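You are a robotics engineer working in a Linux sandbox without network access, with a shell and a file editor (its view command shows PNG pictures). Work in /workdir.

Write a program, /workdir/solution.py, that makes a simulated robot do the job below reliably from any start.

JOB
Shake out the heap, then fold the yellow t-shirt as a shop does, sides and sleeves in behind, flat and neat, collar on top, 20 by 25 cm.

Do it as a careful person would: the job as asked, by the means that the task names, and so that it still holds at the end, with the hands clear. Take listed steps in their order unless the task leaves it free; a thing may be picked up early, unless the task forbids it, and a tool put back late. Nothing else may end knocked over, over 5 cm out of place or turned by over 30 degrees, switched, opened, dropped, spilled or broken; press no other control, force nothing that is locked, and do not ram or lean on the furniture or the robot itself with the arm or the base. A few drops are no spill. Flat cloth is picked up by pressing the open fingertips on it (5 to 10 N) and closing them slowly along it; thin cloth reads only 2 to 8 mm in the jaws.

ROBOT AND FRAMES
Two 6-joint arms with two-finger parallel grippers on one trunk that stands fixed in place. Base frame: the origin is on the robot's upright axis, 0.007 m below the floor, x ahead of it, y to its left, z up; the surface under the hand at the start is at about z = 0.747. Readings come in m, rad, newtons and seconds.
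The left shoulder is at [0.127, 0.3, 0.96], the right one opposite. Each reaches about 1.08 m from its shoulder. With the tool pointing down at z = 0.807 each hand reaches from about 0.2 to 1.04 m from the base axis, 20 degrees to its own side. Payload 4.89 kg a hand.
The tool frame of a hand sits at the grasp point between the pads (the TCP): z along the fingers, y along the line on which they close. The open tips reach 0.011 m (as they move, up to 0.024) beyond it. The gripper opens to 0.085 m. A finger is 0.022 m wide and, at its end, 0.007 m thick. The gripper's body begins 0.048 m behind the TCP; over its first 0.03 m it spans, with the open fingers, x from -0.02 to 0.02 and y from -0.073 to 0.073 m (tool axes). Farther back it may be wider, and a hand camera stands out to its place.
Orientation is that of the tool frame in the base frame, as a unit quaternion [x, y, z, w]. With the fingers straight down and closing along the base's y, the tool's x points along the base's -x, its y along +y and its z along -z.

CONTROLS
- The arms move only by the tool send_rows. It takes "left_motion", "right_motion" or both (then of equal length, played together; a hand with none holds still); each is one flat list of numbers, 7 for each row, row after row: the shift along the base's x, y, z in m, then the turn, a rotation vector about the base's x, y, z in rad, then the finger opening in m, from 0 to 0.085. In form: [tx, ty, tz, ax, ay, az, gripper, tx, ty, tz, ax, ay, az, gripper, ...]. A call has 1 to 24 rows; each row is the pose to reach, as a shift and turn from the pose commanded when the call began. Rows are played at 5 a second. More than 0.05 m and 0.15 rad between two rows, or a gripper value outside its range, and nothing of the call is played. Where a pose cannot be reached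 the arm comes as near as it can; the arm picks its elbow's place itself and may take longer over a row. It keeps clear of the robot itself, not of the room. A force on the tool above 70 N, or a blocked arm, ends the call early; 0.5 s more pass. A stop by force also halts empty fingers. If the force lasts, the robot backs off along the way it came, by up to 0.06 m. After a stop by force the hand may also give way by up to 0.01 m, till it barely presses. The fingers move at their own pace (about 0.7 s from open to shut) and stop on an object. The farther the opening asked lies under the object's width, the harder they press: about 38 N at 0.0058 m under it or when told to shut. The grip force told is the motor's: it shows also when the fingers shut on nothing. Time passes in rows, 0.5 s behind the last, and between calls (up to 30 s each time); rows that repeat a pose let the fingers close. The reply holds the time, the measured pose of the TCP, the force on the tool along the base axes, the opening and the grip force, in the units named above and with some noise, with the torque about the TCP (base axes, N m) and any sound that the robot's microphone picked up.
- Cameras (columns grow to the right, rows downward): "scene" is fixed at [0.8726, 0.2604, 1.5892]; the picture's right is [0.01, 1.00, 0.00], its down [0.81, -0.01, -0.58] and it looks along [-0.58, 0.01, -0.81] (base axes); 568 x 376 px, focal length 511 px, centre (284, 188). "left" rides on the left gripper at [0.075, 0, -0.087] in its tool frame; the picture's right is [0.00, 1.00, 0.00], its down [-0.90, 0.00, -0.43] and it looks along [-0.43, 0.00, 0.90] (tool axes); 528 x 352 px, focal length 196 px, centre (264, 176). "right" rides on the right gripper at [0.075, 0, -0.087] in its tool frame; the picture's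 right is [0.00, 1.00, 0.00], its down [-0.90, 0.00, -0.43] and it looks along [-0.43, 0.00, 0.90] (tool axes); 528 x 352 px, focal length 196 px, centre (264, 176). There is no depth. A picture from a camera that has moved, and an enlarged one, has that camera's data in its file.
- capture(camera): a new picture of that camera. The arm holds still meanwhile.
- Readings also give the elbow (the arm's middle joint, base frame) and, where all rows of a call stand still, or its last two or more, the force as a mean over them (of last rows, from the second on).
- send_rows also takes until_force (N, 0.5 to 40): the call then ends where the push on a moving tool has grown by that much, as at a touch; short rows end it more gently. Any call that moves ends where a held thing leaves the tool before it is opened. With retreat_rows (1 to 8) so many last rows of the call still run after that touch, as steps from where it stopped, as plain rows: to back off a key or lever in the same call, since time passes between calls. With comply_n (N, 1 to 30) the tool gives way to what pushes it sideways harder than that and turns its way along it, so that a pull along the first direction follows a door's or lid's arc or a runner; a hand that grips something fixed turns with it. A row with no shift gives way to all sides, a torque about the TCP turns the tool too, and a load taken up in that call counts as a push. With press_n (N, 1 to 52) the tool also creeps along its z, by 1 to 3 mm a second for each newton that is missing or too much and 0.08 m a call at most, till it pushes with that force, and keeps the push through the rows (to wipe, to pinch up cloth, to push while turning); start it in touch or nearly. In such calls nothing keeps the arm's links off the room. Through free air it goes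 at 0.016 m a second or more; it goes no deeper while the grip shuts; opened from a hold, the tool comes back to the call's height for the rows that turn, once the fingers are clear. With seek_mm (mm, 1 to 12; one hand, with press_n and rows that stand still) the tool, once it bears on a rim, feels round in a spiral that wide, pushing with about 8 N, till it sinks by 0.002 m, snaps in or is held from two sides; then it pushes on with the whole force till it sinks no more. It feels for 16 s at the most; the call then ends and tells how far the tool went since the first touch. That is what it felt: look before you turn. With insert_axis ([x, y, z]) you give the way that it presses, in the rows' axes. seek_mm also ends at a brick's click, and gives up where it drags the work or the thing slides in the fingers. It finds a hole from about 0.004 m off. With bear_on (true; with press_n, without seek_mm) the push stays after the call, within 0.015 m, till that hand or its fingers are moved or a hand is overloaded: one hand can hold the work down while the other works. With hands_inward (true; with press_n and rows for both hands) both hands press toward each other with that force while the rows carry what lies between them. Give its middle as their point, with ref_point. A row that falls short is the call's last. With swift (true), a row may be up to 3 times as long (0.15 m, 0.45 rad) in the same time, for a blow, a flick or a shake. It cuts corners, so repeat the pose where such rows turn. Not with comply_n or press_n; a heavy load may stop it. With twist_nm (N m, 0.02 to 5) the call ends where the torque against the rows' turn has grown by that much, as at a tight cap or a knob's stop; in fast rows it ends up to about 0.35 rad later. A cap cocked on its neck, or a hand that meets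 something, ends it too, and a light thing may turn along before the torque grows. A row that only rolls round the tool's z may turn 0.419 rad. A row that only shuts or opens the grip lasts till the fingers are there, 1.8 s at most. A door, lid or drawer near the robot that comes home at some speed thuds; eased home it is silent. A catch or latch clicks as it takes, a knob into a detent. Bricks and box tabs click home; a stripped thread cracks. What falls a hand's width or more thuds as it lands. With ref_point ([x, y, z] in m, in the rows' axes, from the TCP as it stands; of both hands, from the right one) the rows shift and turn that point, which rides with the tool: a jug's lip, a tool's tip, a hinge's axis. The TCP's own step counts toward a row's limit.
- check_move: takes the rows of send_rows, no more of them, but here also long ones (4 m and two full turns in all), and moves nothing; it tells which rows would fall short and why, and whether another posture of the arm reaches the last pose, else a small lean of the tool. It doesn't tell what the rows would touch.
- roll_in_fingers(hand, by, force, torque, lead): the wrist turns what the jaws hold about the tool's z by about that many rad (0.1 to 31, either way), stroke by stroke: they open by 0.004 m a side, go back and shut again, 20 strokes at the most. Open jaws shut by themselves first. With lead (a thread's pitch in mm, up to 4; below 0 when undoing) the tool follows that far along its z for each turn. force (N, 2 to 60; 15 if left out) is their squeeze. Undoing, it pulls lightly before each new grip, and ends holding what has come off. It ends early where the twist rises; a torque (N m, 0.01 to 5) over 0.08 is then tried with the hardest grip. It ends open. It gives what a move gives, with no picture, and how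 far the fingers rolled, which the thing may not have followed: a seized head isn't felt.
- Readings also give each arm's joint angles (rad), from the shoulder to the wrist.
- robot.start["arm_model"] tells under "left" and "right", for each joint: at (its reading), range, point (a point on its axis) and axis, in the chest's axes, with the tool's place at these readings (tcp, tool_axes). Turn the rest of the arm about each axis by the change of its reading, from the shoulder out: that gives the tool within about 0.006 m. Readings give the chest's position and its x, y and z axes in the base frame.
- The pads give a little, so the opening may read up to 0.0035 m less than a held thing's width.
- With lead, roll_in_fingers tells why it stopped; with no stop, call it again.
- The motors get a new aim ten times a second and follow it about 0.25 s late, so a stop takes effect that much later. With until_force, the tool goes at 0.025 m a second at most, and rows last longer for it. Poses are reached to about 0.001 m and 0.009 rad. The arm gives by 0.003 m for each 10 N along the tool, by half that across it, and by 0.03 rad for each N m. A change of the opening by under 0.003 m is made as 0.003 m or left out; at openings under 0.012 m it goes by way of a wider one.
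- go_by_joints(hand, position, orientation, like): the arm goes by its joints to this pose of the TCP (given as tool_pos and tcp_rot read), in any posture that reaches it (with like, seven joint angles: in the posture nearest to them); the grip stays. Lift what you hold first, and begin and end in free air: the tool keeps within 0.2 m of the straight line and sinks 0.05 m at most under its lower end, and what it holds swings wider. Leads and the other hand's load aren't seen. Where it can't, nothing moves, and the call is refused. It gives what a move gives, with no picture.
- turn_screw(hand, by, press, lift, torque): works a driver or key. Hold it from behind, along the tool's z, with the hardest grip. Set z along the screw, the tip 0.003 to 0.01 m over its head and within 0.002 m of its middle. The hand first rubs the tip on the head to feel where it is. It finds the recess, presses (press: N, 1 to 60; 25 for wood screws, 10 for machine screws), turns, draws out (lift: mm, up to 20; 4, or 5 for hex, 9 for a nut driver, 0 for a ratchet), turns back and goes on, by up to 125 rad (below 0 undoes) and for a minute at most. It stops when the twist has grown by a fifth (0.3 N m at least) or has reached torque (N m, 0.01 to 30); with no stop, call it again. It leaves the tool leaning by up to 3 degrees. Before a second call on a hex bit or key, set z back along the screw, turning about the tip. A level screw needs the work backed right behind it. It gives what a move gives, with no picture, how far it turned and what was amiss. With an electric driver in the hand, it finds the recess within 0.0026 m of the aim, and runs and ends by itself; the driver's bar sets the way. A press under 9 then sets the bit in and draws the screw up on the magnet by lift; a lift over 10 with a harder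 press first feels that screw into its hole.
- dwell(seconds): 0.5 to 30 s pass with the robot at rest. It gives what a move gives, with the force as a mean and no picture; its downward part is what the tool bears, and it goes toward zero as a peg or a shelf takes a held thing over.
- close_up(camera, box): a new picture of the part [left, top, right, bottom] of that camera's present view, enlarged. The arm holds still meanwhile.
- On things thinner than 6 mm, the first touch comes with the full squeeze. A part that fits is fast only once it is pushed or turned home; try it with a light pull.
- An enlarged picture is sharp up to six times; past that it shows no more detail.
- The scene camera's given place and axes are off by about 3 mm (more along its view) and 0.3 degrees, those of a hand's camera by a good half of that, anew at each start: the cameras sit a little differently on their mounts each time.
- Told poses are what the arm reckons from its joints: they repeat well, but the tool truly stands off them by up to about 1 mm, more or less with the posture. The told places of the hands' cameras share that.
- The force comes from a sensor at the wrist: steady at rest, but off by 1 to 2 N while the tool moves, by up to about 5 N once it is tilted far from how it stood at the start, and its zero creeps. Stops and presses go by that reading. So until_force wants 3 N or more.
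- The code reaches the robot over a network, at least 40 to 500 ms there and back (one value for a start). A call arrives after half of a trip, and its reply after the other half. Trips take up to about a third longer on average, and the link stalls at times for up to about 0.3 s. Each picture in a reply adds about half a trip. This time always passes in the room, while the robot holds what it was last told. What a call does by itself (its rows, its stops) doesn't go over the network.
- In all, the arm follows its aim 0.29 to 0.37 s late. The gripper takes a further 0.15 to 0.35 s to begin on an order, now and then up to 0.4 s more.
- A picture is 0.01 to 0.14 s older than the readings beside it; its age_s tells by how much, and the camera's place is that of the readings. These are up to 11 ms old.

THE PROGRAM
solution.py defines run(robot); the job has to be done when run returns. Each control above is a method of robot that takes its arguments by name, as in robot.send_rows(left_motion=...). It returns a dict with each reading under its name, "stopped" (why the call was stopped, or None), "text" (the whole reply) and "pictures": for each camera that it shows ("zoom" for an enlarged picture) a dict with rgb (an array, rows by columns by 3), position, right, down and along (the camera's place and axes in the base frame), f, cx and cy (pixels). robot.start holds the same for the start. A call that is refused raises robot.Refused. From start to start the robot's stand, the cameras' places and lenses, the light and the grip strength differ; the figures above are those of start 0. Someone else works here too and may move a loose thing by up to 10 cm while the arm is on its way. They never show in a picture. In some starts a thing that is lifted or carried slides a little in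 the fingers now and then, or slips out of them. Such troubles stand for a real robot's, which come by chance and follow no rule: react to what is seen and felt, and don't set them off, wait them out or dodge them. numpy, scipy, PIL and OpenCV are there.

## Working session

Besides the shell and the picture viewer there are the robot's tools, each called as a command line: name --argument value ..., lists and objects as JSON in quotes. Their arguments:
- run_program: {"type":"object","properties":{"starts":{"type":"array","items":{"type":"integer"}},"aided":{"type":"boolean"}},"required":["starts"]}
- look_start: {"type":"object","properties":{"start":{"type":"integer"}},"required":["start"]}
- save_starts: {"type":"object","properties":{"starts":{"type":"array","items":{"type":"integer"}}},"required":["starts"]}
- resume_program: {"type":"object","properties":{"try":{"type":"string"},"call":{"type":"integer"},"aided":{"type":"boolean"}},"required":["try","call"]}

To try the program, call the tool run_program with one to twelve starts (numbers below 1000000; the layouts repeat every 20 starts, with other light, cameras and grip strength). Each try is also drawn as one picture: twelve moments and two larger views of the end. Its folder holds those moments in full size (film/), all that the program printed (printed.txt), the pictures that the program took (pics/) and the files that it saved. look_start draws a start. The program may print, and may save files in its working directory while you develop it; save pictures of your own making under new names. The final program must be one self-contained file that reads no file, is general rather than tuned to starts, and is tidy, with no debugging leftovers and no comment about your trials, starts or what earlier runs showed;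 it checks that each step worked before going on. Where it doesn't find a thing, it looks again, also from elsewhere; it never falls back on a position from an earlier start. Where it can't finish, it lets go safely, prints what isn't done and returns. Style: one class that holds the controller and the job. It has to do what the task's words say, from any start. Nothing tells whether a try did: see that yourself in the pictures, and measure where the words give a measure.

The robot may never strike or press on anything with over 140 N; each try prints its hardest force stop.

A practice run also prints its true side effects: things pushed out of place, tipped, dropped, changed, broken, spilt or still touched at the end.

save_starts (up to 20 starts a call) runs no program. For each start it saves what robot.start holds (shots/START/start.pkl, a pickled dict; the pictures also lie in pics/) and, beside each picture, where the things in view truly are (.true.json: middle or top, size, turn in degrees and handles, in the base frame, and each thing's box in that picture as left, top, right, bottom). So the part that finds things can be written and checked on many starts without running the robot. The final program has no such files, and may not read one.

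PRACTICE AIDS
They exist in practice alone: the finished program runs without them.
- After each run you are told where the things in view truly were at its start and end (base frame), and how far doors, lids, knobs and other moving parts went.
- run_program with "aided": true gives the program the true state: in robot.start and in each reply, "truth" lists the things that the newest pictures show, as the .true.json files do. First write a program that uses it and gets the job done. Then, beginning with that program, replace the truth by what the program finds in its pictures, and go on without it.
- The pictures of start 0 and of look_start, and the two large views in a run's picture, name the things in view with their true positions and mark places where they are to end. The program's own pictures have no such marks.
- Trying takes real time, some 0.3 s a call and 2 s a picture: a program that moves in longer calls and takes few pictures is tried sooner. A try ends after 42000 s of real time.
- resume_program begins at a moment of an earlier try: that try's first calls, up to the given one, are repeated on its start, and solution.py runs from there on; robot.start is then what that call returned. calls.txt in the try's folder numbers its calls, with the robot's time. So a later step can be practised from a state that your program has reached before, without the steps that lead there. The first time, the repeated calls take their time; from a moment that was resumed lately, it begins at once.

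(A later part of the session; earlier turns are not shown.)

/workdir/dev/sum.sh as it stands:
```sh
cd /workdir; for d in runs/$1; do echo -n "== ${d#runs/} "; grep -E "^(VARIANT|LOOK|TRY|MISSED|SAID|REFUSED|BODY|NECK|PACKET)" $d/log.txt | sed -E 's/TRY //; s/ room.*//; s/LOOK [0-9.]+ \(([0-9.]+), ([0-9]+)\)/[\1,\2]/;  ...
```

run_program --starts '[40,41,42,43,44,45,46,49,54,55,56,58]' --aided true

```text
start 40: the program ran to its end; ended at 636 s after 392 calls; force stops 0; side effects: none; picture: runs/013_start40/film.png
truly, at the start (base frame, m): yellow t-shirt middle [0.533, 0.166, 0.782], its own corners (two of the hem, then the upper outer ends) [[0.452, 0.165, 0.748], [0.526, 0.188, 0.748], [0.557, 0.069, 0.748], [0.467, 0.234, 0.75]], the middle of its top edge [0.628, 0.12, 0.748], 17% lying open; blue jeans middle [0.706, 0.759, 0.781], its own corners (two of the hem, then the upper outer ends) [[0.871, 0.826, 0.77], [0.724, 0.862, 0.773], [0.618, 0.853, 0.749], [0.678, 0.76, 0.753]], the middle of its top edge [0.619, 0.769, 0.748], 24% lying open
truly, at the end (base frame, m): yellow t-shirt middle [0.768, 0.115, 0.76], its own corners (two of the hem, then the upper outer ends) [[0.685, 0.078, 0.753], [0.673, 0.165, 0.758], [0.735, 0.089, 0.763], [0.72, 0.062, 0.762]], the middle of its top edge [0.652, 0.056, 0.748], 27% lying open
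Trouble: the packet measures 20.6 by 26.6 cm and fills 86% of that.
The shirt is folded to 19.9 by 25.1 cm, collar on top.

start 41: the program ran to its end; ended at 137 s after 100 calls; force stops 0; side effects: none; picture: runs/013_start41/film.png
truly, at the start (base frame, m): yellow t-shirt middle [0.539, 0.138, 0.776], its own corners (two of the hem, then the upper outer ends) [[0.62, 0.14, 0.742], [0.546, 0.115, 0.742], [0.515, 0.234, 0.741], [0.605, 0.07, 0.743]], the middle of its top edge [0.444, 0.183, 0.742], 17% lying open
truly, at the end (base frame, m): yellow t-shirt middle [0.759, 0.094, 0.754], its own corners (two of the hem, then the upper outer ends) [[0.7, 0.022, 0.742], [0.661, 0.124, 0.748], [0.723, 0.048, 0.757], [0.722, 0.113, 0.755]], the middle of its top edge [0.643, 0.015, 0.743], 28% lying open
The shirt is folded to 21.1 by 25.8 cm, collar on top.

start 42: the program ran to its end; ended at 401 s after 228 calls; force stops 0; side effects: none; picture: runs/013_start42/film.png
truly, at the start (base frame, m): yellow t-shirt middle [0.679, -0.053, 0.774], its own corners (two of the hem, then the upper outer ends) [[0.758, -0.067, 0.741], [0.681, -0.076, 0.74], [0.674, 0.046, 0.74], [0.73, -0.133, 0.742]], the middle of its top edge [0.595, 0.011, 0.741], 17% lying open
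truly, at the end (base frame, m): yellow t-shirt middle [0.858, 0.008, 0.753], its own corners (two of the hem, then the upper outer ends) [[0.743, -0.033, 0.75], [0.768, 0.05, 0.741], [0.809, -0.022, 0.766], [0.839, 0.039, 0.753]], the middle of its top edge [0.732, 0.035, 0.741], 26% lying open
The shirt is folded to 21.1 by 24.8 cm, collar on top.

start 43: the program ran to its end; ended at 209 s after 134 calls; force stops 0; side effects: none; picture: runs/013_start43/film.png
truly, at the start (base frame, m): yellow t-shirt middle [0.628, 0.014, 0.776], its own corners (two of the hem, then the upper outer ends) [[0.578, 0.083, 0.747], [0.587, 0.001, 0.742], [0.62, -0.097, 0.742], [0.557, 0.078, 0.742]], the middle of its top edge [0.683, -0.017, 0.743], 17% lying open
truly, at the end (base frame, m): yellow t-shirt middle [0.737, -0.012, 0.756], its own corners (two of the hem, then the upper outer ends) [[0.655, -0.031, 0.755], [0.66, 0.059, 0.743], [0.693, -0.063, 0.765], [0.722, 0.011, 0.749]], the middle of its top edge [0.612, 0.04, 0.743], 27% lying open
The shirt is folded to 20.3 by 25.3 cm, collar on top.

start 44: the program ran to its end; ended at 165 s after 100 calls; force stops 0; side effects: none; picture: runs/013_start44/film.png
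truly, at the start (base frame, m): yellow t-shirt middle [0.546, -0.26, 0.771], its own corners (two of the hem, then the upper outer ends) [[0.624, -0.28, 0.737], [0.546, -0.283, 0.737], [0.548, -0.16, 0.737], [0.591, -0.343, 0.738]], the middle of its top edge [0.466, -0.191, 0.737], 17% lying open
truly, at the end (base frame, m): yellow t-shirt middle [0.734, -0.172, 0.751], its own corners (two of the hem, then the upper outer ends) [[0.652, -0.215, 0.739], [0.672, -0.104, 0.745], [0.659, -0.187, 0.747], [0.694, -0.135, 0.75]], the middle of its top edge [0.601, -0.133, 0.739], 28% lying open
The shirt is folded to 21.0 by 26.4 cm, collar on top.

start 45: the program ran to its end; ended at 249 s after 149 calls; force stops 0; side effects: none; picture: runs/013_start45/film.png
truly, at the start (base frame, m): yellow t-shirt middle [0.58, -0.225, 0.77], its own corners (two of the hem, then the upper outer ends) [[0.532, -0.226, 0.74], [0.526, -0.266, 0.74], [0.557, -0.331, 0.739], [0.515, -0.153, 0.74]], the middle of its top edge [0.643, -0.304, 0.74], 17% lying open
truly, at the end (base frame, m): yellow t-shirt middle [0.756, -0.123, 0.753], its own corners (two of the hem, then the upper outer ends) [[0.646, -0.151, 0.74], [0.705, -0.065, 0.739], [0.704, -0.165, 0.768], [0.737, -0.061, 0.758]], the middle of its top edge [0.628, -0.072, 0.74], 27% lying open
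The shirt is folded to 19.7 by 25.8 cm, collar on top.

start 46: the program ran to its end; ended at 216 s after 116 calls; force stops 0; side effects: none; picture: runs/013_start46/film.png
truly, at the start (base frame, m): yellow t-shirt middle [0.59, -0.222, 0.783], its own corners (two of the hem, then the upper outer ends) [[0.592, -0.251, 0.748], [0.506, -0.221, 0.751], [0.548, -0.231, 0.767], [0.547, -0.316, 0.757]], the middle of its top edge [0.591, -0.139, 0.794], 17% lying open
truly, at the end (base frame, m): yellow t-shirt middle [0.771, -0.093, 0.76], its own corners (two of the hem, then the upper outer ends) [[0.683, -0.129, 0.748], [0.695, -0.061, 0.748], [0.728, -0.121, 0.767], [0.756, -0.035, 0.768]], the middle of its top edge [0.633, -0.07, 0.749], 26% lying open
The shirt is folded to 19.4 by 25.6 cm, collar on top.

start 49: the program ran to its end; ended at 172 s after 117 calls; force stops 0; side effects: none; picture: runs/013_start49/film.png
truly, at the start (base frame, m): yellow t-shirt middle [0.556, 0.141, 0.767], its own corners (two of the hem, then the upper outer ends) [[0.475, 0.14, 0.733], [0.549, 0.164, 0.733], [0.579, 0.044, 0.733], [0.49, 0.21, 0.735]], the middle of its top edge [0.65, 0.094, 0.733], 17% lying open
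truly, at the end (base frame, m): yellow t-shirt middle [0.76, 0.085, 0.745], its own corners (two of the hem, then the upper outer ends) [[0.661, 0.079, 0.733], [0.655, 0.153, 0.736], [0.726, 0.115, 0.744], [0.742, 0.1, 0.743]], the middle of its top edge [0.629, 0.081, 0.734], 26% lying open
The shirt is folded to 20.0 by 25.1 cm, collar on top.

start 54: the program ran to its end; ended at 161 s after 100 calls; force stops 0; side effects: none; picture: runs/013_start54/film.png
truly, at the start (base frame, m): yellow t-shirt middle [0.603, -0.017, 0.766], its own corners (two of the hem, then the upper outer ends) [[0.683, -0.028, 0.732], [0.606, -0.04, 0.732], [0.594, 0.083, 0.732], [0.657, -0.094, 0.733]], the middle of its top edge [0.516, 0.044, 0.732], 17% lying open
truly, at the end (base frame, m): yellow t-shirt middle [0.745, 0.015, 0.745], its own corners (two of the hem, then the upper outer ends) [[0.655, -0.022, 0.734], [0.675, 0.06, 0.74], [0.723, 0.06, 0.751], [0.691, 0.04, 0.736]], the middle of its top edge [0.608, 0.049, 0.732], 28% lying open
The shirt is folded to 21.0 by 26.2 cm, collar on top.

start 55: the program ran to its end; ended at 131 s after 100 calls; force stops 0; side effects: none; picture: runs/013_start55/film.png
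truly, at the start (base frame, m): yellow t-shirt middle [0.504, 0.028, 0.77], its own corners (two of the hem, then the upper outer ends) [[0.584, 0.018, 0.736], [0.507, 0.005, 0.736], [0.494, 0.127, 0.736], [0.559, -0.049, 0.737]], the middle of its top edge [0.417, 0.087, 0.736], 17% lying open
truly, at the end (base frame, m): yellow t-shirt middle [0.762, 0.047, 0.75], its own corners (two of the hem, then the upper outer ends) [[0.672, 0.024, 0.736], [0.695, 0.113, 0.744], [0.708, 0.03, 0.755], [0.746, 0.087, 0.753]], the middle of its top edge [0.629, 0.085, 0.737], 27% lying open
The shirt is folded to 20.6 by 25.8 cm, collar on top.

start 56: the program ran to its end; ended at 154 s after 100 calls; force stops 0; side effects: none; picture: runs/013_start56/film.png
truly, at the start (base frame, m): yellow t-shirt middle [0.514, 0.142, 0.784], its own corners (two of the hem, then the upper outer ends) [[0.594, 0.146, 0.75], [0.521, 0.12, 0.75], [0.486, 0.238, 0.75], [0.582, 0.076, 0.751]], the middle of its top edge [0.417, 0.185, 0.75], 17% lying open; blue jeans middle [0.681, 0.763, 0.783], its own corners (two of the hem, then the upper outer ends) [[0.843, 0.836, 0.772], [0.695, 0.866, 0.775], [0.589, 0.853, 0.751], [0.653, 0.762, 0.755]], the middle of its top edge [0.594, 0.769, 0.75], 24% lying open
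truly, at the end (base frame, m): yellow t-shirt middle [0.758, 0.104, 0.762], its own corners (two of the hem, then the upper outer ends) [[0.68, 0.039, 0.751], [0.677, 0.124, 0.754], [0.717, 0.051, 0.764], [0.707, 0.128, 0.77]], the middle of its top edge [0.623, 0.079, 0.75], 27% lying open
The shirt is folded to 20.1 by 25.5 cm, collar on top.

start 58: the program ran to its end; ended at 203 s after 134 calls; force stops 0; side effects: none; picture: runs/013_start58/film.png
truly, at the start (base frame, m): yellow t-shirt middle [0.532, 0.042, 0.781], its own corners (two of the hem, then the upper outer ends) [[0.452, 0.052, 0.747], [0.529, 0.065, 0.747], [0.541, -0.058, 0.747], [0.477, 0.119, 0.748]], the middle of its top edge [0.619, -0.018, 0.747], 17% lying open; blue jeans middle [0.79, 0.603, 0.78], its own corners (two of the hem, then the upper outer ends) [[0.963, 0.645, 0.769], [0.823, 0.701, 0.772], [0.716, 0.708, 0.748], [0.763, 0.608, 0.752]], the middle of its top edge [0.706, 0.625, 0.747], 24% lying open
truly, at the end (base frame, m): yellow t-shirt middle [0.743, 0.028, 0.76], its own corners (two of the hem, then the upper outer ends) [[0.665, -0.01, 0.756], [0.668, 0.087, 0.747], [0.694, 0.0, 0.763], [0.699, 0.05, 0.756]], the middle of its top edge [0.603, 0.038, 0.748], 28% lying open
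The shirt is folded to 20.7 by 26.3 cm, collar on top.
```

```bash
cd /workdir; sh dev/sum.sh '013_*'; cd dev; python3 t_folds.py '013_*' 'z*fold4' 0.0009 4
```

```text
== 013_start40 [0.17,127] [0.17,128] corners~ [0.61,44] edge~ [0.81,28] b0.017 [0.025,0.042] n0.909 side= [0.92,27] b0.012 [0.1,0.066] n0.957 sleeves~ [0.7,25] edge~ [0.9,26] b0.008 [0.038,0.056] n0.966 side= [0.93,24] b0.007 [0.094,0.053] n0.98 hem~ [0.85,29] b0.01 [0.038,0.045] n0.233 b0.01 [0.038,0.045] fold0  [0.64,33] fold1  [0.49,35] P0.454 0.206 0.934 fold2  [0.28,51] P0.242 0.214 0.867 fold3  [0.29,36] P0.266 0.206 0.858 SAID Trouble: the packet measures 20.6 by 26.6 cm and fills 86% of that. [0.29,36] P0.268 0.212 0.862 toss  [0.28,66] corners~ [0.51,37] edge~ [0.89,29] b0.019 [0.082,0.063] n0.94 hem~ [0.82,31] b0.01 [0.017,0.023] n0.381 side~ [0.84,32] b0.047 [0.053,0.08] n1.0 sleeves~ [0.71,29] edge~ [0.9,28] b0.008 [0.052,0.048] n0.967 side= [0.95,27] b0.007 [0.061,0.098] n0.964 hem~ [0.91,29] b0.005 [0.05,0.032] n0.21 b0.005 [0.05,0.032] fold0  [0.73,40] fold1  [0.5,38] P0.475 0.186 0.963 fold2  [0.26,51] P0.235 0.186 0.919 fold3  [0.27,39] P0.251 0.199 0.903 n0.976 SAID The shirt is folded to 19.9 by 25.1 cm,collar on top. 

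== 013_start41 [0.17,121] [0.17,128] corners= [0.62,48] edge~ [0.92,27] b0.006 [0.054,0.06] n0.27 b0.006 [0.054,0.06] fold0  [0.73,30] fold1  [0.5,40] P0.469 0.192 0.959 fold2  [0.26,48] P0.245 0.187 0.917 fold3  [0.28,39] P0.258 0.211 0.863 n0.966 SAID The shirt is folded to 21.1 by 25.8 cm,collar on top. 

== 013_start42 [0.17,120] [0.17,128] corners= [0.63,37] corners~ [0.55,42] corners= [0.45,43] corners~ [0.38,55] corners~ [0.38,46] toss  [0.35,66] corners= [0.56,37] edge~ [0.84,28] b0.067 [0.074,0.102] n0.265 sleeves~ [0.71,27] edge~ [0.93,30] b0.007 [0.075,0.071] n0.231 b0.007 [0.075,0.071] fold0  [0.71,37] fold1  [0.5,37] P0.484 0.193 0.962 fold2  [0.25,40] P0.229 0.193 0.951 fold3  [0.26,38] P0.248 0.211 0.9 n1.0 SAID The shirt is folded to 21.1 by 24.8 cm,collar on top. 

== 013_start43 [0.17,112] [0.17,118] corners~ [0.64,44] edge~ [0.89,30] b0.007 [0.019,0.089] n0.983 side= [0.94,25] b0.009 [0.096,0.086] n0.971 hem~ [0.93,31] b0.007 [0.084,0.061] n0.376 b0.007 [0.084,0.061] fold0  [0.69,31] fold1  [0.51,49] P0.476 0.2 0.939 fold2  [0.27,51] P0.242 0.2 0.913 fold3  [0.27,37] P0.253 0.203 0.924 n0.97 SAID The shirt is folded to 20.3 by 25.3 cm,collar on top. 

== 013_start44 [0.17,116] [0.17,127] corners= [0.67,42] edge~ [0.9,25] b0.007 [0.07,0.075] n0.299 b0.007 [0.07,0.075] fold0  [0.68,34] fold1  [0.49,32] P0.467 0.21 0.9 fold2  [0.27,52] P0.237 0.213 0.904 fold3  [0.28,42] P0.264 0.21 0.862 n1.0 SAID The shirt is folded to 21.0 by 26.4 cm,collar on top. 

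== 013_start45 [0.17,85] [0.17,94] corners= [0.53,37] edge~ [0.79,39] corners~ [0.52,35] edge~ [0.95,28] b0.016 [0.084,0.069] n0.947 hem~ [0.96,26] b0.007 [0.077,0.085] n0.252 b0.007 [0.077,0.085] fold0  [0.72,30] fold1  [0.49,32] P0.459 0.185 0.972 fold2  [0.26,54] P0.23 0.188 0.936 fold3  [0.27,41] P0.258 0.197 0.878 n1.0 SAID The shirt is folded to 19.7 by 25.8 cm,collar on top. 

== 013_start46 [0.17,118] corners= [0.56,37] corners~ [0.75,31] edge~ [0.89,24] b0.005 [0.067,0.071] n0.23 b0.005 [0.067,0.071] fold0  [0.7,30] fold1  [0.48,31] P0.469 0.187 0.949 fold2  [0.25,41] P0.236 0.19 0.917 fold3  [0.26,39] P0.256 0.194 0.902 n1.0 SAID The shirt is folded to 19.4 by 25.6 cm,collar on top. 

== 013_start49 [0.17,112] [0.17,127] corners= [0.65,37] edge~ [0.92,28] b0.018 [0.102,0.061] n0.993 hem~ [0.89,34] b0.007 [0.032,0.062] n0.348 b0.007 [0.032,0.062] fold0  [0.69,35] fold1  [0.48,33] P0.479 0.188 0.951 fold2  [0.26,41] P0.233 0.19 0.937 fold3  [0.26,47] P0.251 0.2 0.878 n1.0 SAID The shirt is folded to 20.0 by 25.1 cm,collar on top. 

== 013_start54 [0.17,111] [0.17,127] corners= [0.57,45] edge~ [0.92,33] b0.009 [0.029,0.071] n0.358 b0.009 [0.029,0.071] fold0  [0.69,37] fold1  [0.5,38] P0.472 0.2 0.921 fold2  [0.27,40] P0.234 0.193 0.947 fold3  [0.28,32] P0.262 0.21 0.889 n1.0 SAID The shirt is folded to 21.0 by 26.2 cm,collar on top. 

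== 013_start55 [0.17,115] [0.17,127] corners= [0.61,40] edge~ [0.91,28] b0.008 [0.069,0.071] n0.286 b0.008 [0.069,0.071] fold0  [0.7,38] fold1  [0.48,37] P0.473 0.192 0.96 fold2  [0.26,46] P0.243 0.194 0.936 fold3  [0.27,41] P0.258 0.206 0.899 n1.0 SAID The shirt is folded to 20.6 by 25.8 cm,collar on top. 

== 013_start56 [0.17,130] [0.17,129] corners= [0.6,39] edge~ [0.93,24] b0.006 [0.078,0.074] n0.314 b0.006 [0.078,0.074] fold0  [0.72,31] fold1  [0.5,31] P0.469 0.194 0.928 fold2  [0.26,49] P0.236 0.186 0.936 fold3  [0.27,33] P0.255 0.201 0.869 n1.0 SAID The shirt is folded to 20.1 by 25.5 cm,collar on top. 

== 013_start58 [0.17,126] [0.17,127] corners~ [0.63,40] edge~ [0.88,36] b0.01 [0.071,0.044] n0.967 side= [0.95,20] b0.007 [0.081,0.107] n0.988 hem~ [0.89,32] b0.01 [0.057,0.043] n0.324 b0.01 [0.057,0.043] fold0  [0.71,39] fold1  [0.49,49] P0.476 0.192 0.937 fold2  [0.27,43] P0.244 0.201 0.936 fold3  [0.28,43] P0.263 0.207 0.898 n0.976 SAID The shirt is folded to 20.7 by 26.3 cm,collar on top. 
```

View /workdir/dev/o.png

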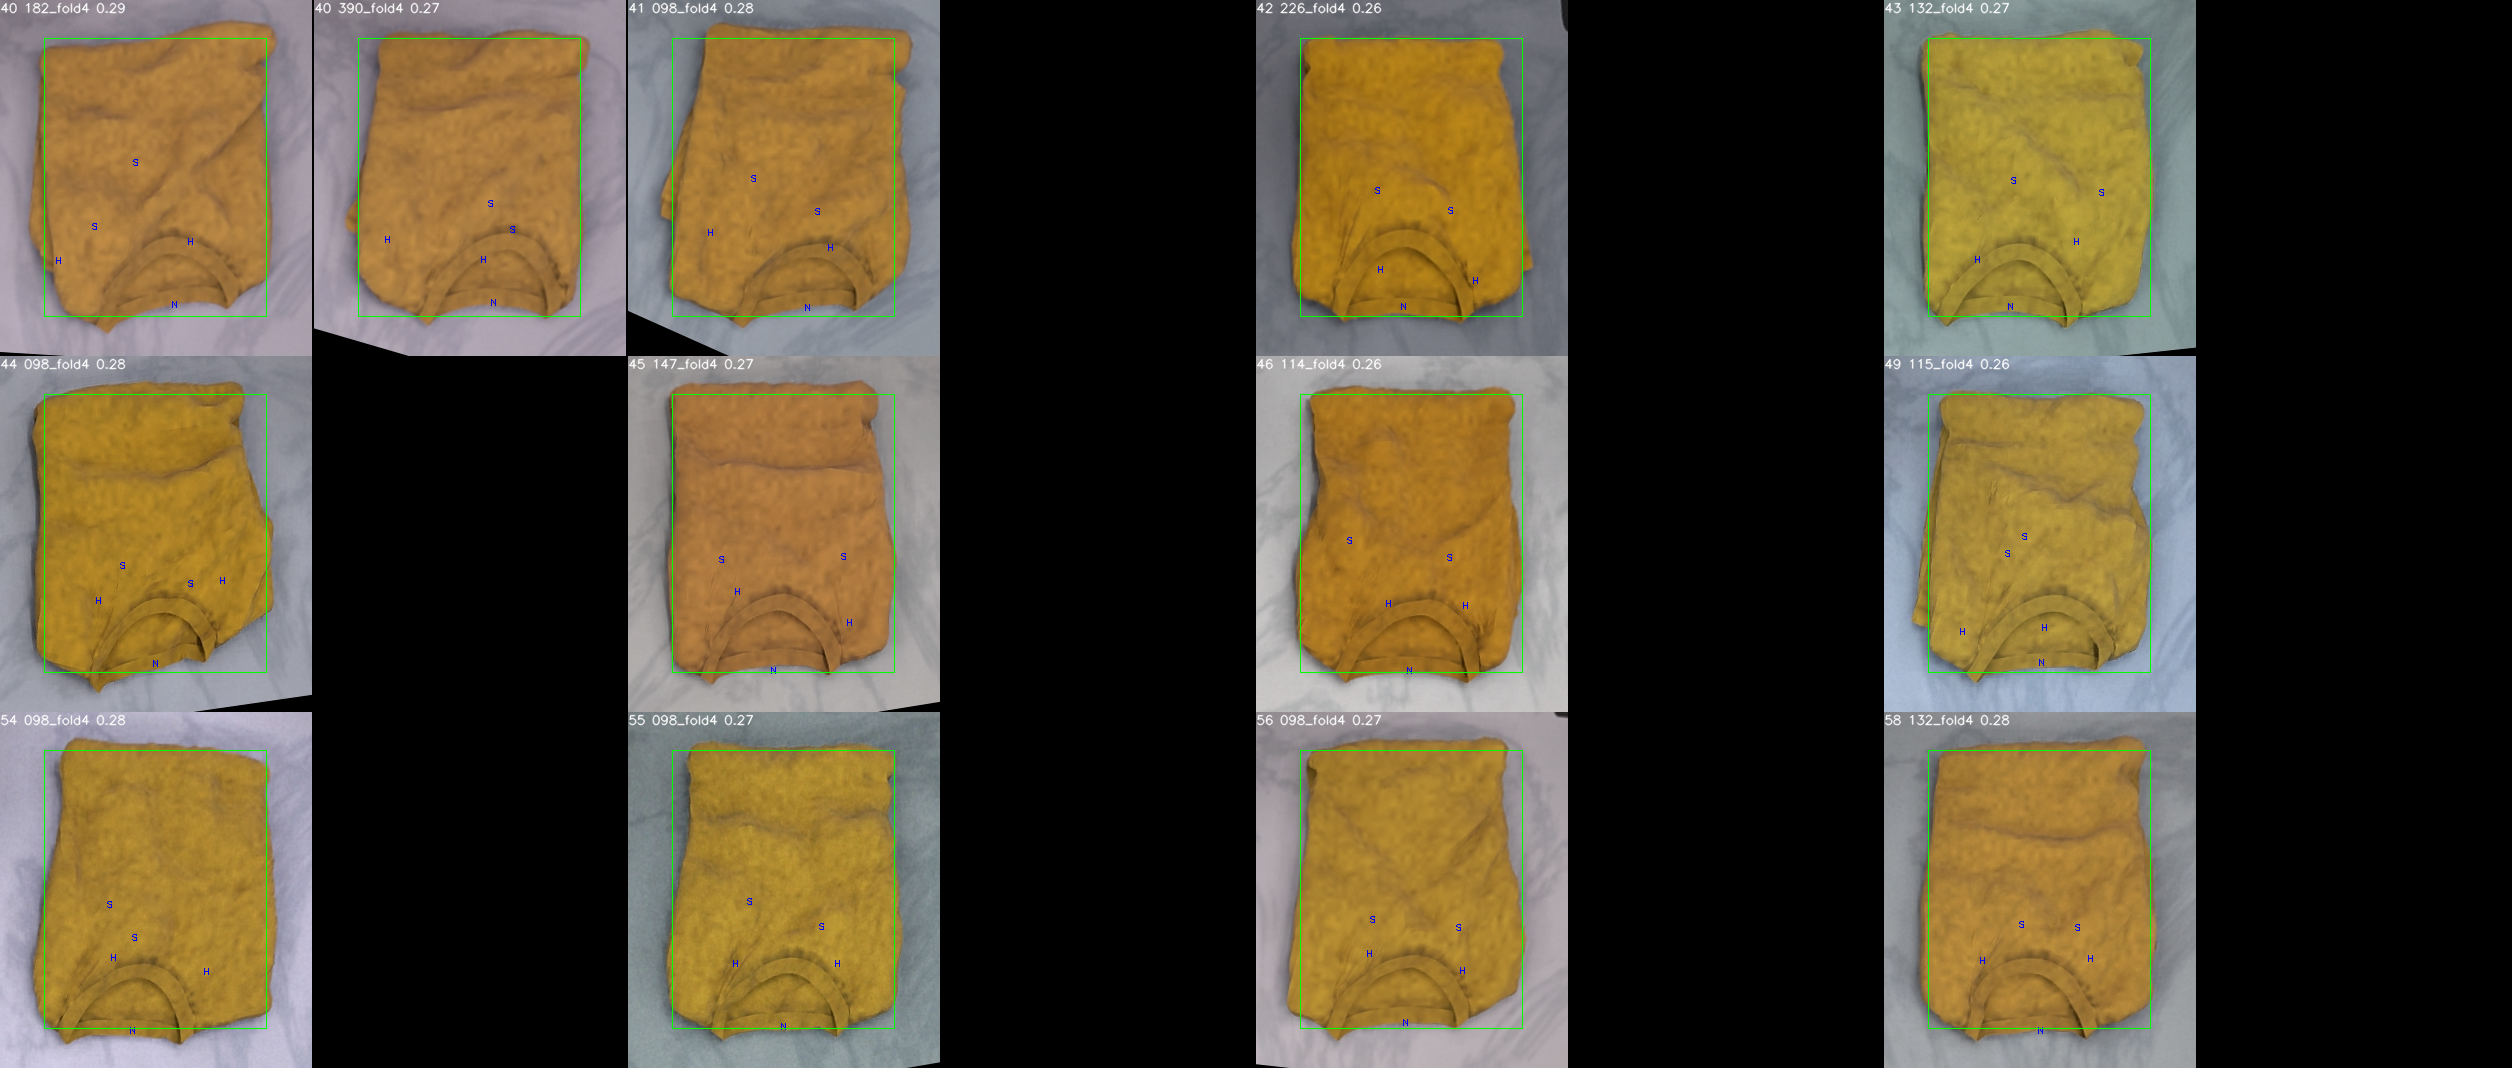

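```bash
cd /workdir; cat dev/t_folds.py; python3 - <<'E'
import glob,cv2,numpy as np
ims=[]
for d in sorted(glob.glob('runs/013_*')):
    f=sorted(glob.glob(d+'/z*side4.png'))[-1]; im=cv2.imread(f); cv2.putText(im,d[-2:],(5,25),0,0.8,(255,255,255),2); ims.append(cv2.resize(im,(568,376)))
cv2.imwrite('dev/o2.png',np.vstack([np.hstack(ims[i:i+4]) for i in range(0,12,4)]))
E
```

```text
from lib import *
m=sol(); T=[]
runs=sorted(sum([glob.glob('/workdir/runs/'+r) for r in sys.argv[1].split(',')],[]),key=lambda f:int(re.search(r'start(\d+)',f).group(1)))
tags=sys.argv[2].split(','); px=float(sys.argv[3]) if len(sys.argv)>3 else 0.0017
rows=[]
for run in runs:
    row=[]
    for f in sorted(sum([glob.glob(f'{run}/{t}.pkl') for t in tags],[]),key=lambda f:f.split('/')[-1][1:4]):
        k,d=load(f,m.ShirtFolder); k.level=d['level']; P=k.to_table(d['truth']['own_corners']+[d['truth']['neck']]) if d['truth'] else []
        v=sorted(g for g in glob.glob(run+'/v*.pkl') if g.split('/')[-1][1:4]<=f.split('/')[-1][1:4])[-1]
        k.find_shirt(pickle.load(open(v,'rb'))['pics']); ax=d['axis']; k.axis=ax if ax[0]>0 else -ax
        if not re.search('fold[01]|smooth',f): k.packet()
        A=np.array([k.axis,m.perp(k.axis)]); q=k.outline@A.T; c=(q.min(0)+q.max(0))/2@A
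        hh,hw=(0.26,0.27) if re.search('fold0|smooth',f) else (0.26,0.2) if 'fold1' in f else (0.26,0.13) if 'fold2' in f else (0.16,0.14)
        u,w=np.meshgrid(np.arange(hw,-hw,-px),np.arange(hh,-hh,-px)); pic=d.get('pic') or d['pics'][0]
        im=np.ascontiguousarray(k.sample(pic,pic['rgb'],c+w[...,None]*A[0]+u[...,None]*A[1],k.level)[0]); im=np.clip(im*(170/np.median(im[im.shape[0]//3:-im.shape[0]//3,im.shape[1]//3:-im.shape[1]//3,0])),0,255).astype('u1')
        to=lambda p:(int((hw-(p[:2]-c)@A[1])/px),int((hh-(p[:2]-c)@A[0])/px))
        for ch,p in zip('HHSSN',P): cv2.putText(im,ch,tuple(np.add(to(p),(-3,3))),0,0.3,(0,0,255),1)
        if re.search('fold[345]',f): cv2.rectangle(im,to(c+0.125*A[0]+0.1*A[1]),to(c-0.125*A[0]-0.1*A[1]),(0,255,0),1)
        cv2.putText(im,run.split('start')[1]+' '+f.split('/')[-1][1:-4]+(f" {d['truth']['lies_open']}" if d['truth'] else ''),(0,12),0,0.42,(255,255,255),1,cv2.LINE_AA); row.append(im)
    if row: h=max(i.shape[0] for i in row); rows.append(np.hstack([np.pad(i,((0,h-i.shape[0]),(0,2),(0,0))) for i in row]))
grid(rows,int(sys.argv[4]) if len(sys.argv)>4 else 1)
```

View /workdir/dev/o2.png

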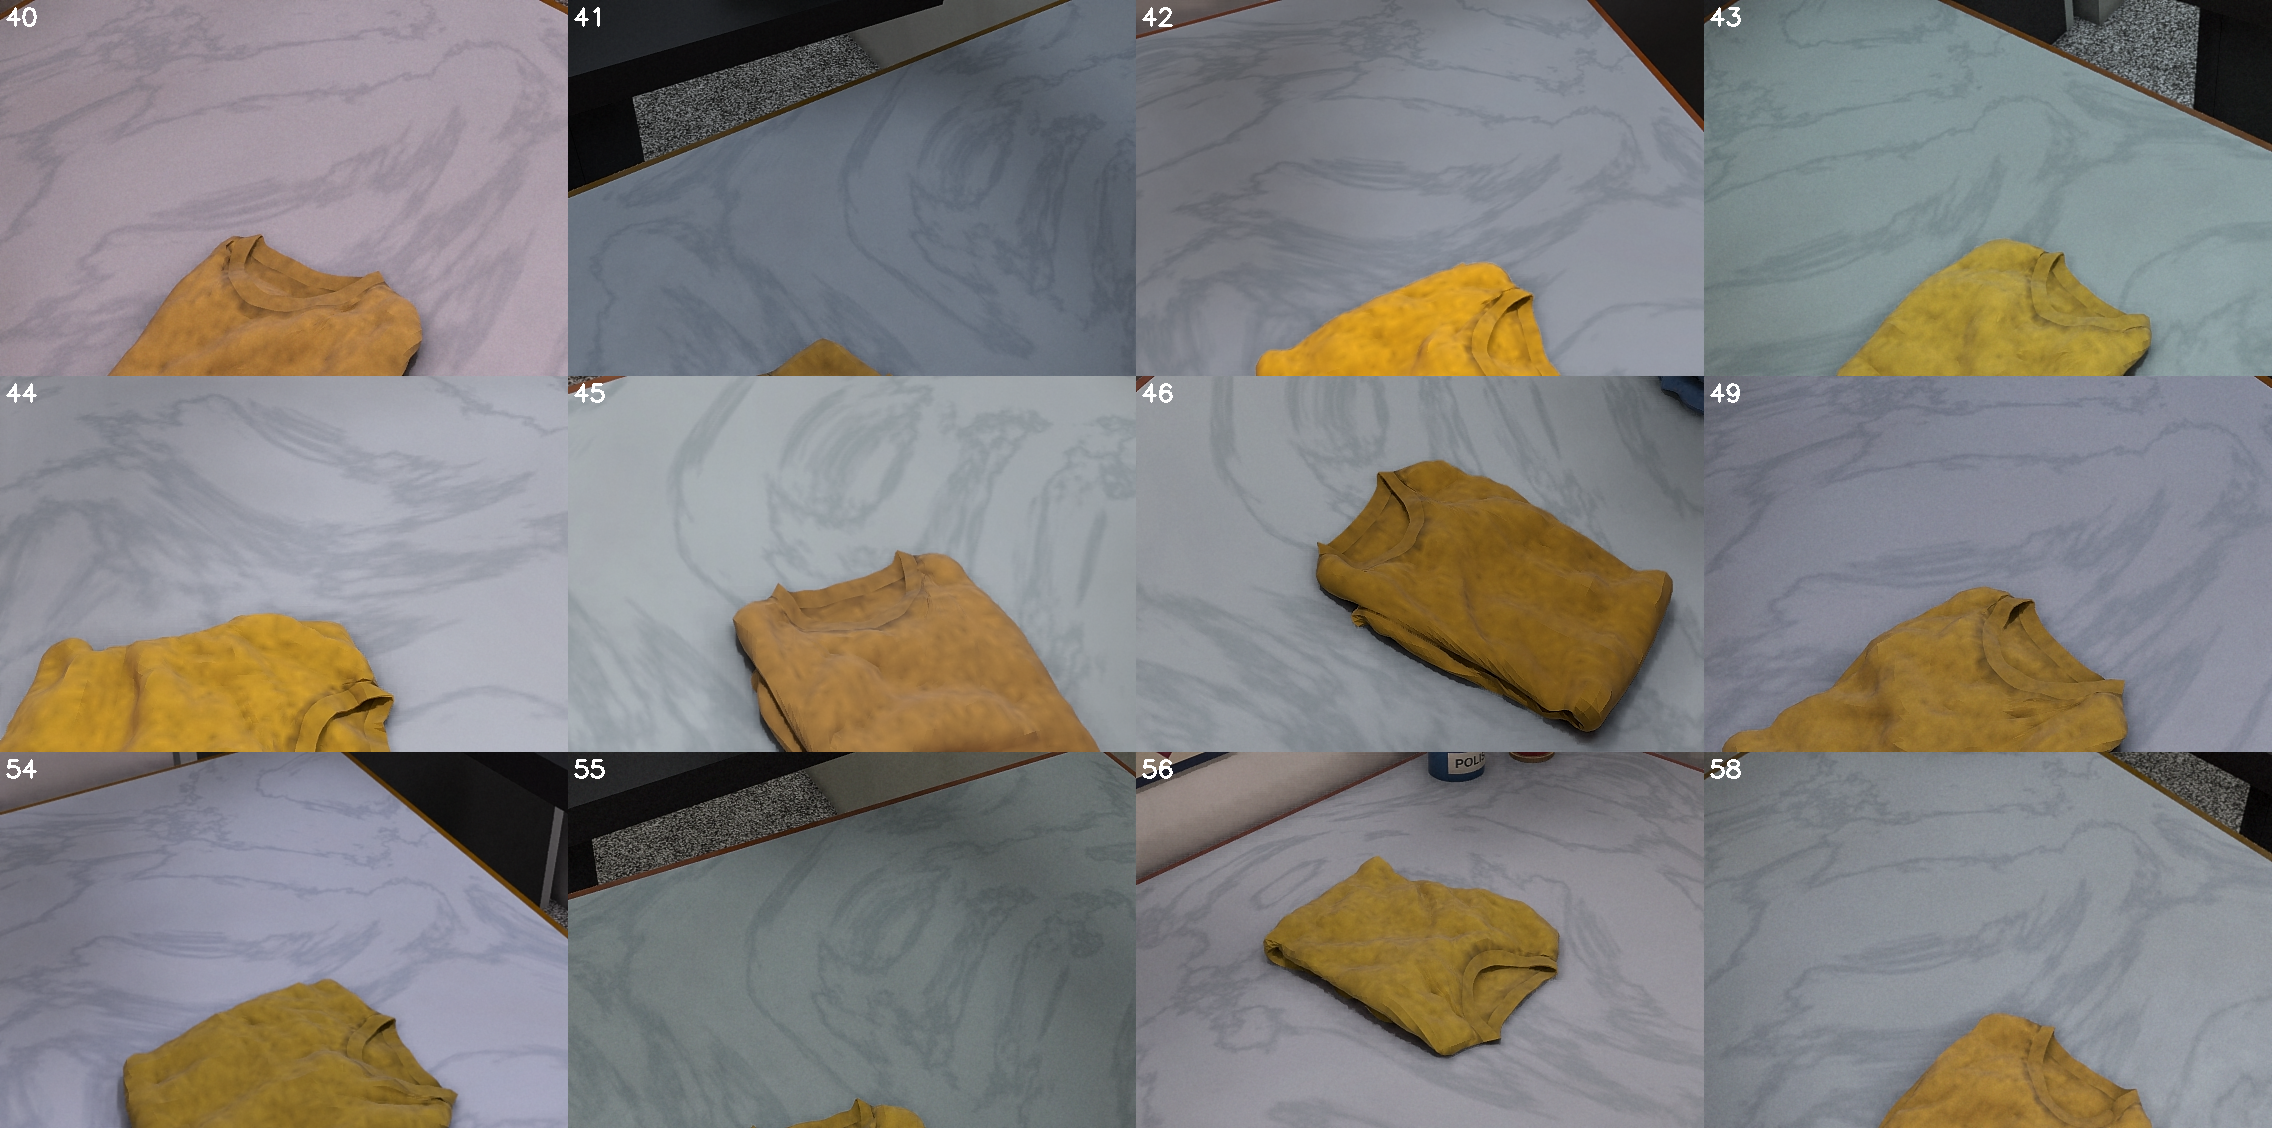

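View /workdir/runs/013_start44/film.png

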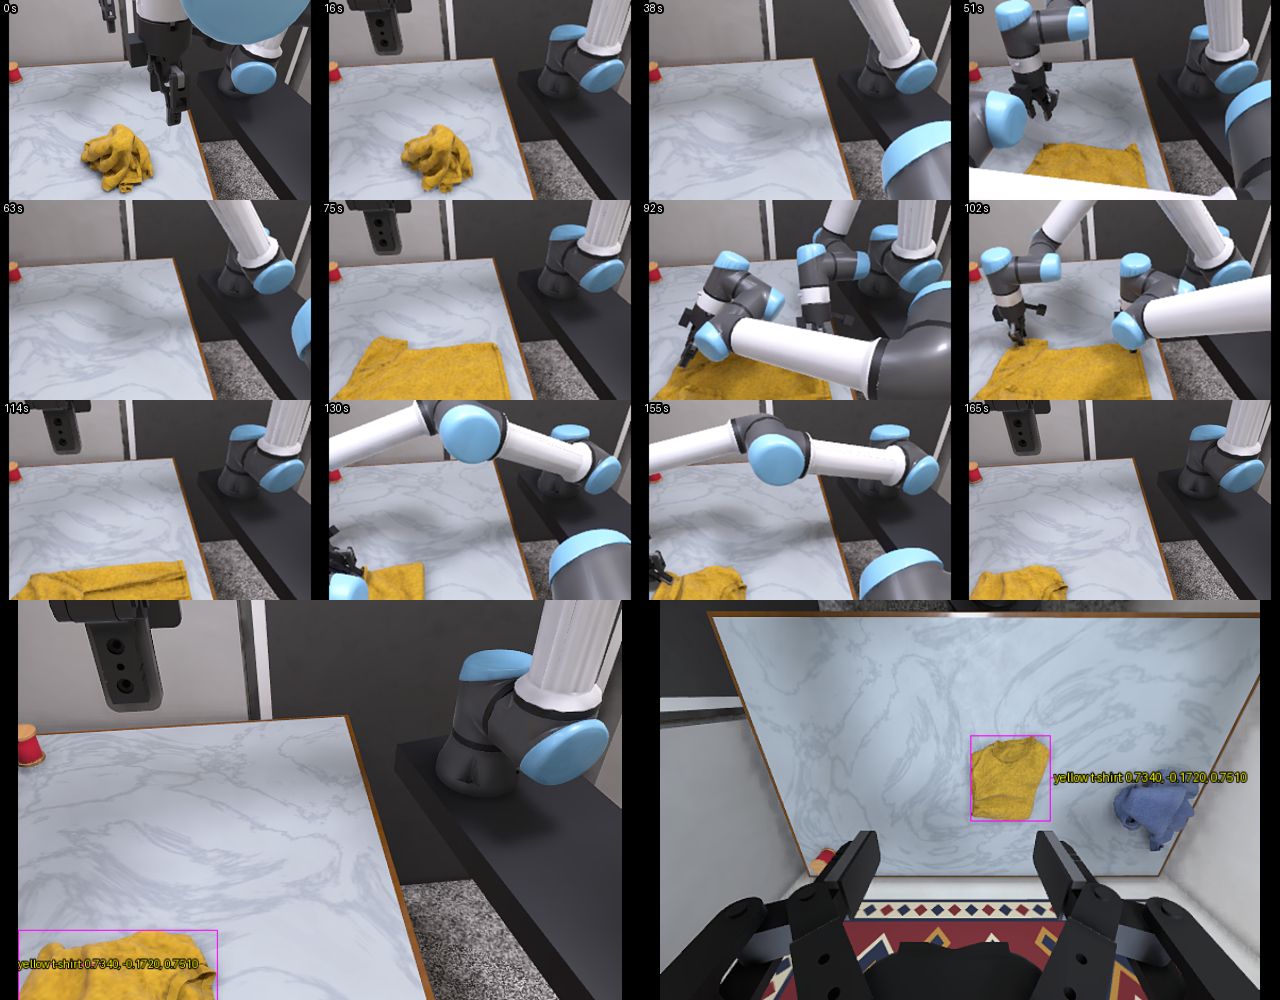

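```bash
cd /workdir/dev; python3 t_folds.py '013_start41,013_start43,013_start44,013_start49,013_start54,013_start56' 'v*fold0,v*fold1,z*fold2,z*fold3,z*fold4' 0.0017 2
```

```text
(no output)
```

View /workdir/dev/o.png

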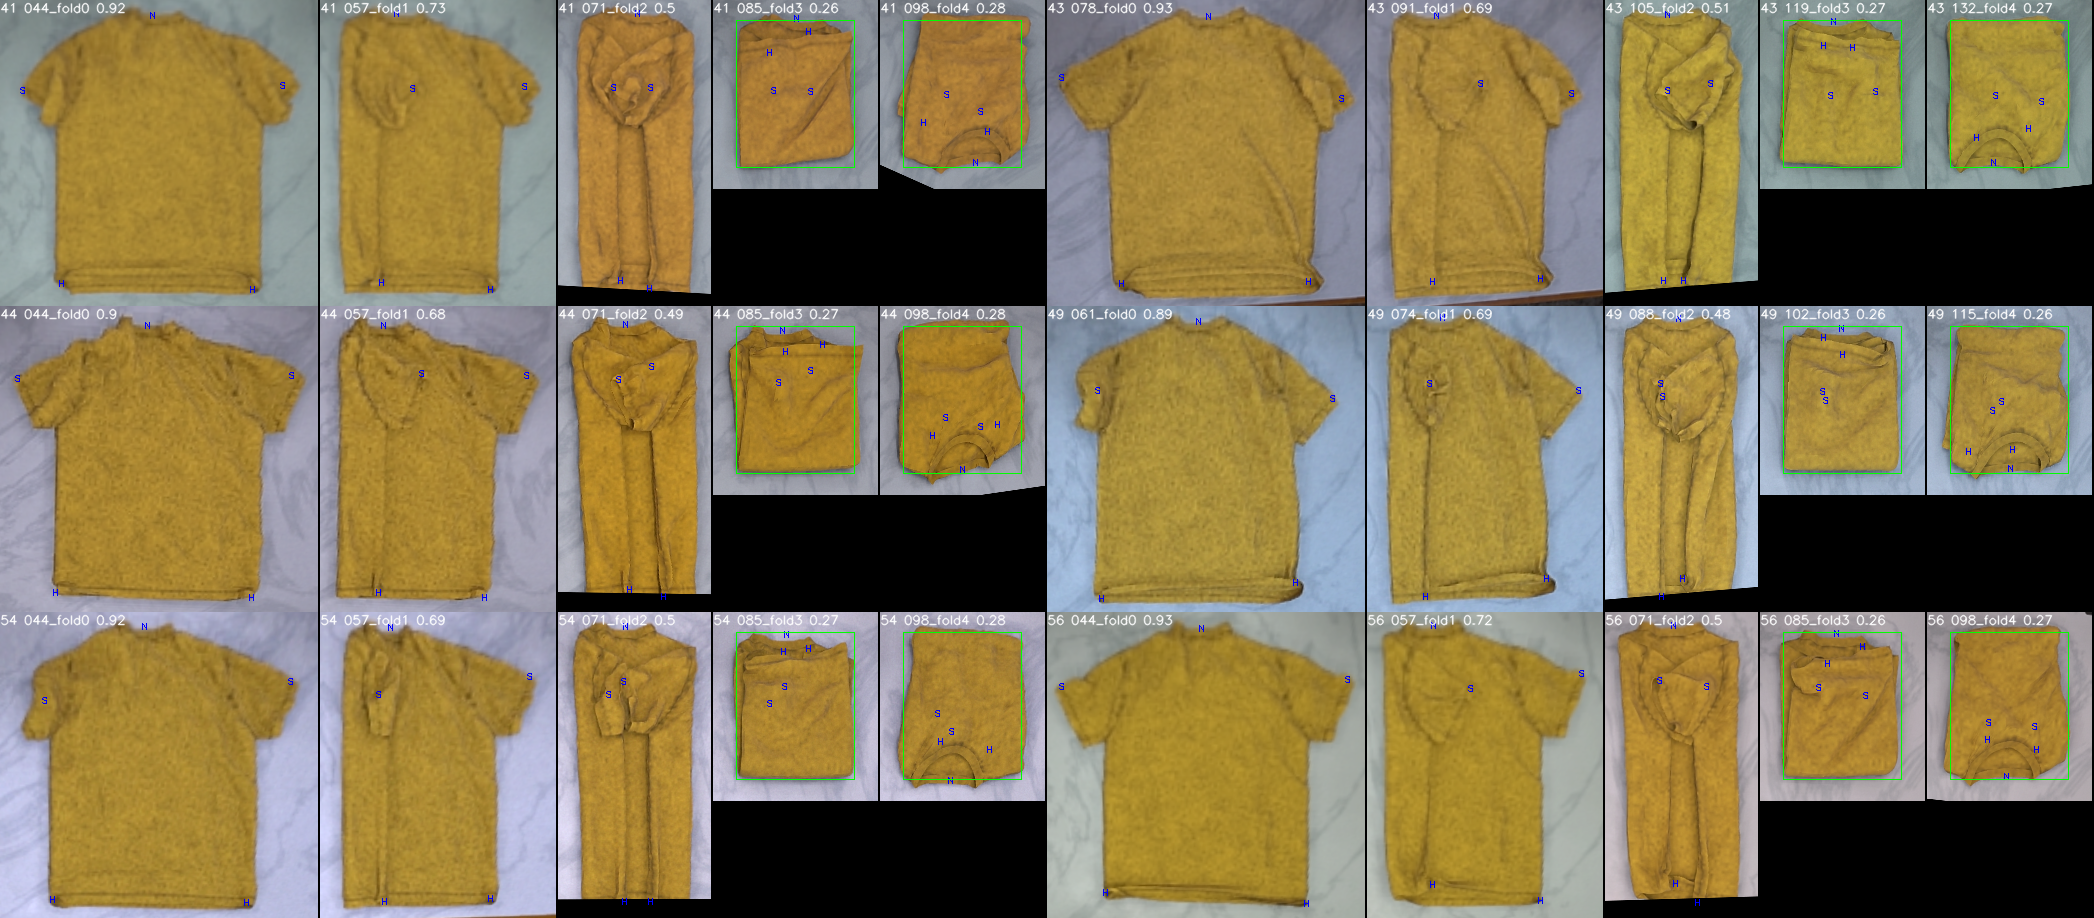

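```bash
cd /workdir; for d in runs/013_*; do echo -n "${d#runs/} "; grep -E "truth" $d/log.txt | tail -1 | cut -c1-420; grep PACKET $d/log.txt | tail -1; done; cat shots/0/pics/*scene.true.json 2>/dev/null | head -c 1500
```

```text
013_start40       truth {"centre": [0.768, 0.115, 0.76], "top_z": 0.785, "own_corners": [[0.685, 0.078, 0.753], [0.673, 0.165, 0.758], [0.735, 0.089, 0.763], [0.72, 0.062, 0.762]], "lies_open": 0.27, "neck": [0.652, 0.056, 0.748]}
PACKET 0.251 0.199 0.903
013_start41       truth {"centre": [0.759, 0.094, 0.754], "top_z": 0.779, "own_corners": [[0.7, 0.022, 0.742], [0.661, 0.124, 0.748], [0.723, 0.048, 0.757], [0.722, 0.113, 0.755]], "lies_open": 0.28, "neck": [0.643, 0.015, 0.743]}
PACKET 0.258 0.211 0.863
013_start42       truth {"centre": [0.858, 0.008, 0.753], "top_z": 0.777, "own_corners": [[0.743, -0.033, 0.75], [0.768, 0.05, 0.741], [0.809, -0.022, 0.766], [0.839, 0.039, 0.753]], "lies_open": 0.26, "neck": [0.732, 0.035, 0.741]}
PACKET 0.248 0.211 0.9
013_start43       truth {"centre": [0.737, -0.012, 0.756], "top_z": 0.778, "own_corners": [[0.655, -0.031, 0.755], [0.66, 0.059, 0.743], [0.693, -0.063, 0.765], [0.722, 0.011, 0.749]], "lies_open": 0.27, "neck": [0.612, 0.04, 0.743]}
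PACKET 0.253 0.203 0.924
013_start44       truth {"centre": [0.734, -0.172, 0.751], "top_z": 0.778, "own_corners": [[0.652, -0.215, 0.739], [0.672, -0.104, 0.745], [0.659, -0.187, 0.747], [0.694, -0.135, 0.75]], "lies_open": 0.28, "neck": [0.601, -0.133, 0.739]}
PACKET 0.264 0.21 0.862
013_start45       truth {"centre": [0.756, -0.123, 0.753], "top_z": 0.779, "own_corners": [[0.646, -0.151, 0.74], [0.705, -0.065, 0.739], [0.704, -0.165, 0.768], [0.737, -0.061, 0.758]], "lies_open": 0.27, "neck": [0.628, -0.072, 0.74]}
PACKET 0.258 0.197 0.878
013_start46       truth {"centre": [0.771, -0.093, 0.76], "top_z": 0.786, "own_corners": [[0.683, -0.129, 0.748], [0.695, -0.061, 0.748], [0.728, -0.121, 0.767], [0.756, -0.035, 0.768]], "lies_open": 0.26, "neck": [0.633, -0.07, 0.749]}
PACKET 0.256 0.194 0.902
013_start49       truth {"centre": [0.76, 0.085, 0.745], "top_z": 0.779, "own_corners": [[0.661, 0.079, 0.733], [0.655, 0.153, 0.736], [0.726, 0.115, 0.744], [0.742, 0.1, 0.743]], "lies_open": 0.26, "neck": [0.629, 0.081, 0.734]}
PACKET 0.251 0.2 0.878
013_start54       truth {"centre": [0.745, 0.015, 0.745], "top_z": 0.763, "own_corners": [[0.655, -0.022, 0.734], [0.675, 0.06, 0.74], [0.723, 0.06, 0.751], [0.691, 0.04, 0.736]], "lies_open": 0.28, "neck": [0.608, 0.049, 0.732]}
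PACKET 0.262 0.21 0.889
013_start55       truth {"centre": [0.762, 0.047, 0.75], "top_z": 0.776, "own_corners": [[0.672, 0.024, 0.736], [0.695, 0.113, 0.744], [0.708, 0.03, 0.755], [0.746, 0.087, 0.753]], "lies_open": 0.27, "neck": [0.629, 0.085, 0.737]}
PACKET 0.258 0.206 0.899
013_start56       truth {"centre": [0.758, 0.104, 0.762], "top_z": 0.781, "own_corners": [[0.68, 0.039, 0.751], [0.677, 0.124, 0.754], [0.717, 0.051, 0.764], [0.707, 0.128, 0.77]], "lies_open": 0.27, "neck": [0.623, 0.079, 0.75]}
PACKET 0.255 0.201 0.869
013_start58       truth {"centre": [0.743, 0.028, 0.76], "top_z": 0.789, "own_corners": [[0.665, -0.01, 0.756], [0.668, 0.087, 0.747], [0.694, 0.0, 0.763], [0.699, 0.05, 0.756]], "lies_open": 0.28, "neck": [0.603, 0.038, 0.748]}
PACKET 0.263 0.207 0.898
{"time_s": 0.0, "things": [{"name": "yellow t-shirt", "centre": [0.533, 0.166, 0.782], "corners": [[0.512, 0.064, 0.753], [0.636, 0.108, 0.756], [0.565, 0.253, 0.757], [0.42, 0.225, 0.751]], "top_z": 0.874, "own_corners": [[0.452, 0.164, 0.748], [0.526, 0.188, 0.748], [0.557, 0.069, 0.748], [0.467, 0.234, 0.75]], "lies_open": 0.17, "neck": [0.628, 0.12, 0.748], "box": [163, 249, 283, 371]}, {"name": "blue jeans", "centre": [0.706, 0.759, 0.781], "corners": [[0.754, 0.661, 0.788], [0.87, 0.838, 0.771], [0.618, 0.852, 0.749], [0.59, 0.74, 0.756]], "top_z": 0.844, "own_corners": [[0.871, 0.826, 0.77], [0.725, 0.861, 0.773], [0.618, 0.852, 0.749], [0.679, 0.76, 0.753]], "lies_open": 0.24, "neck": [0.62, 0.769, 0.748], "box": [535, 339, 568, 376]}]}
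```

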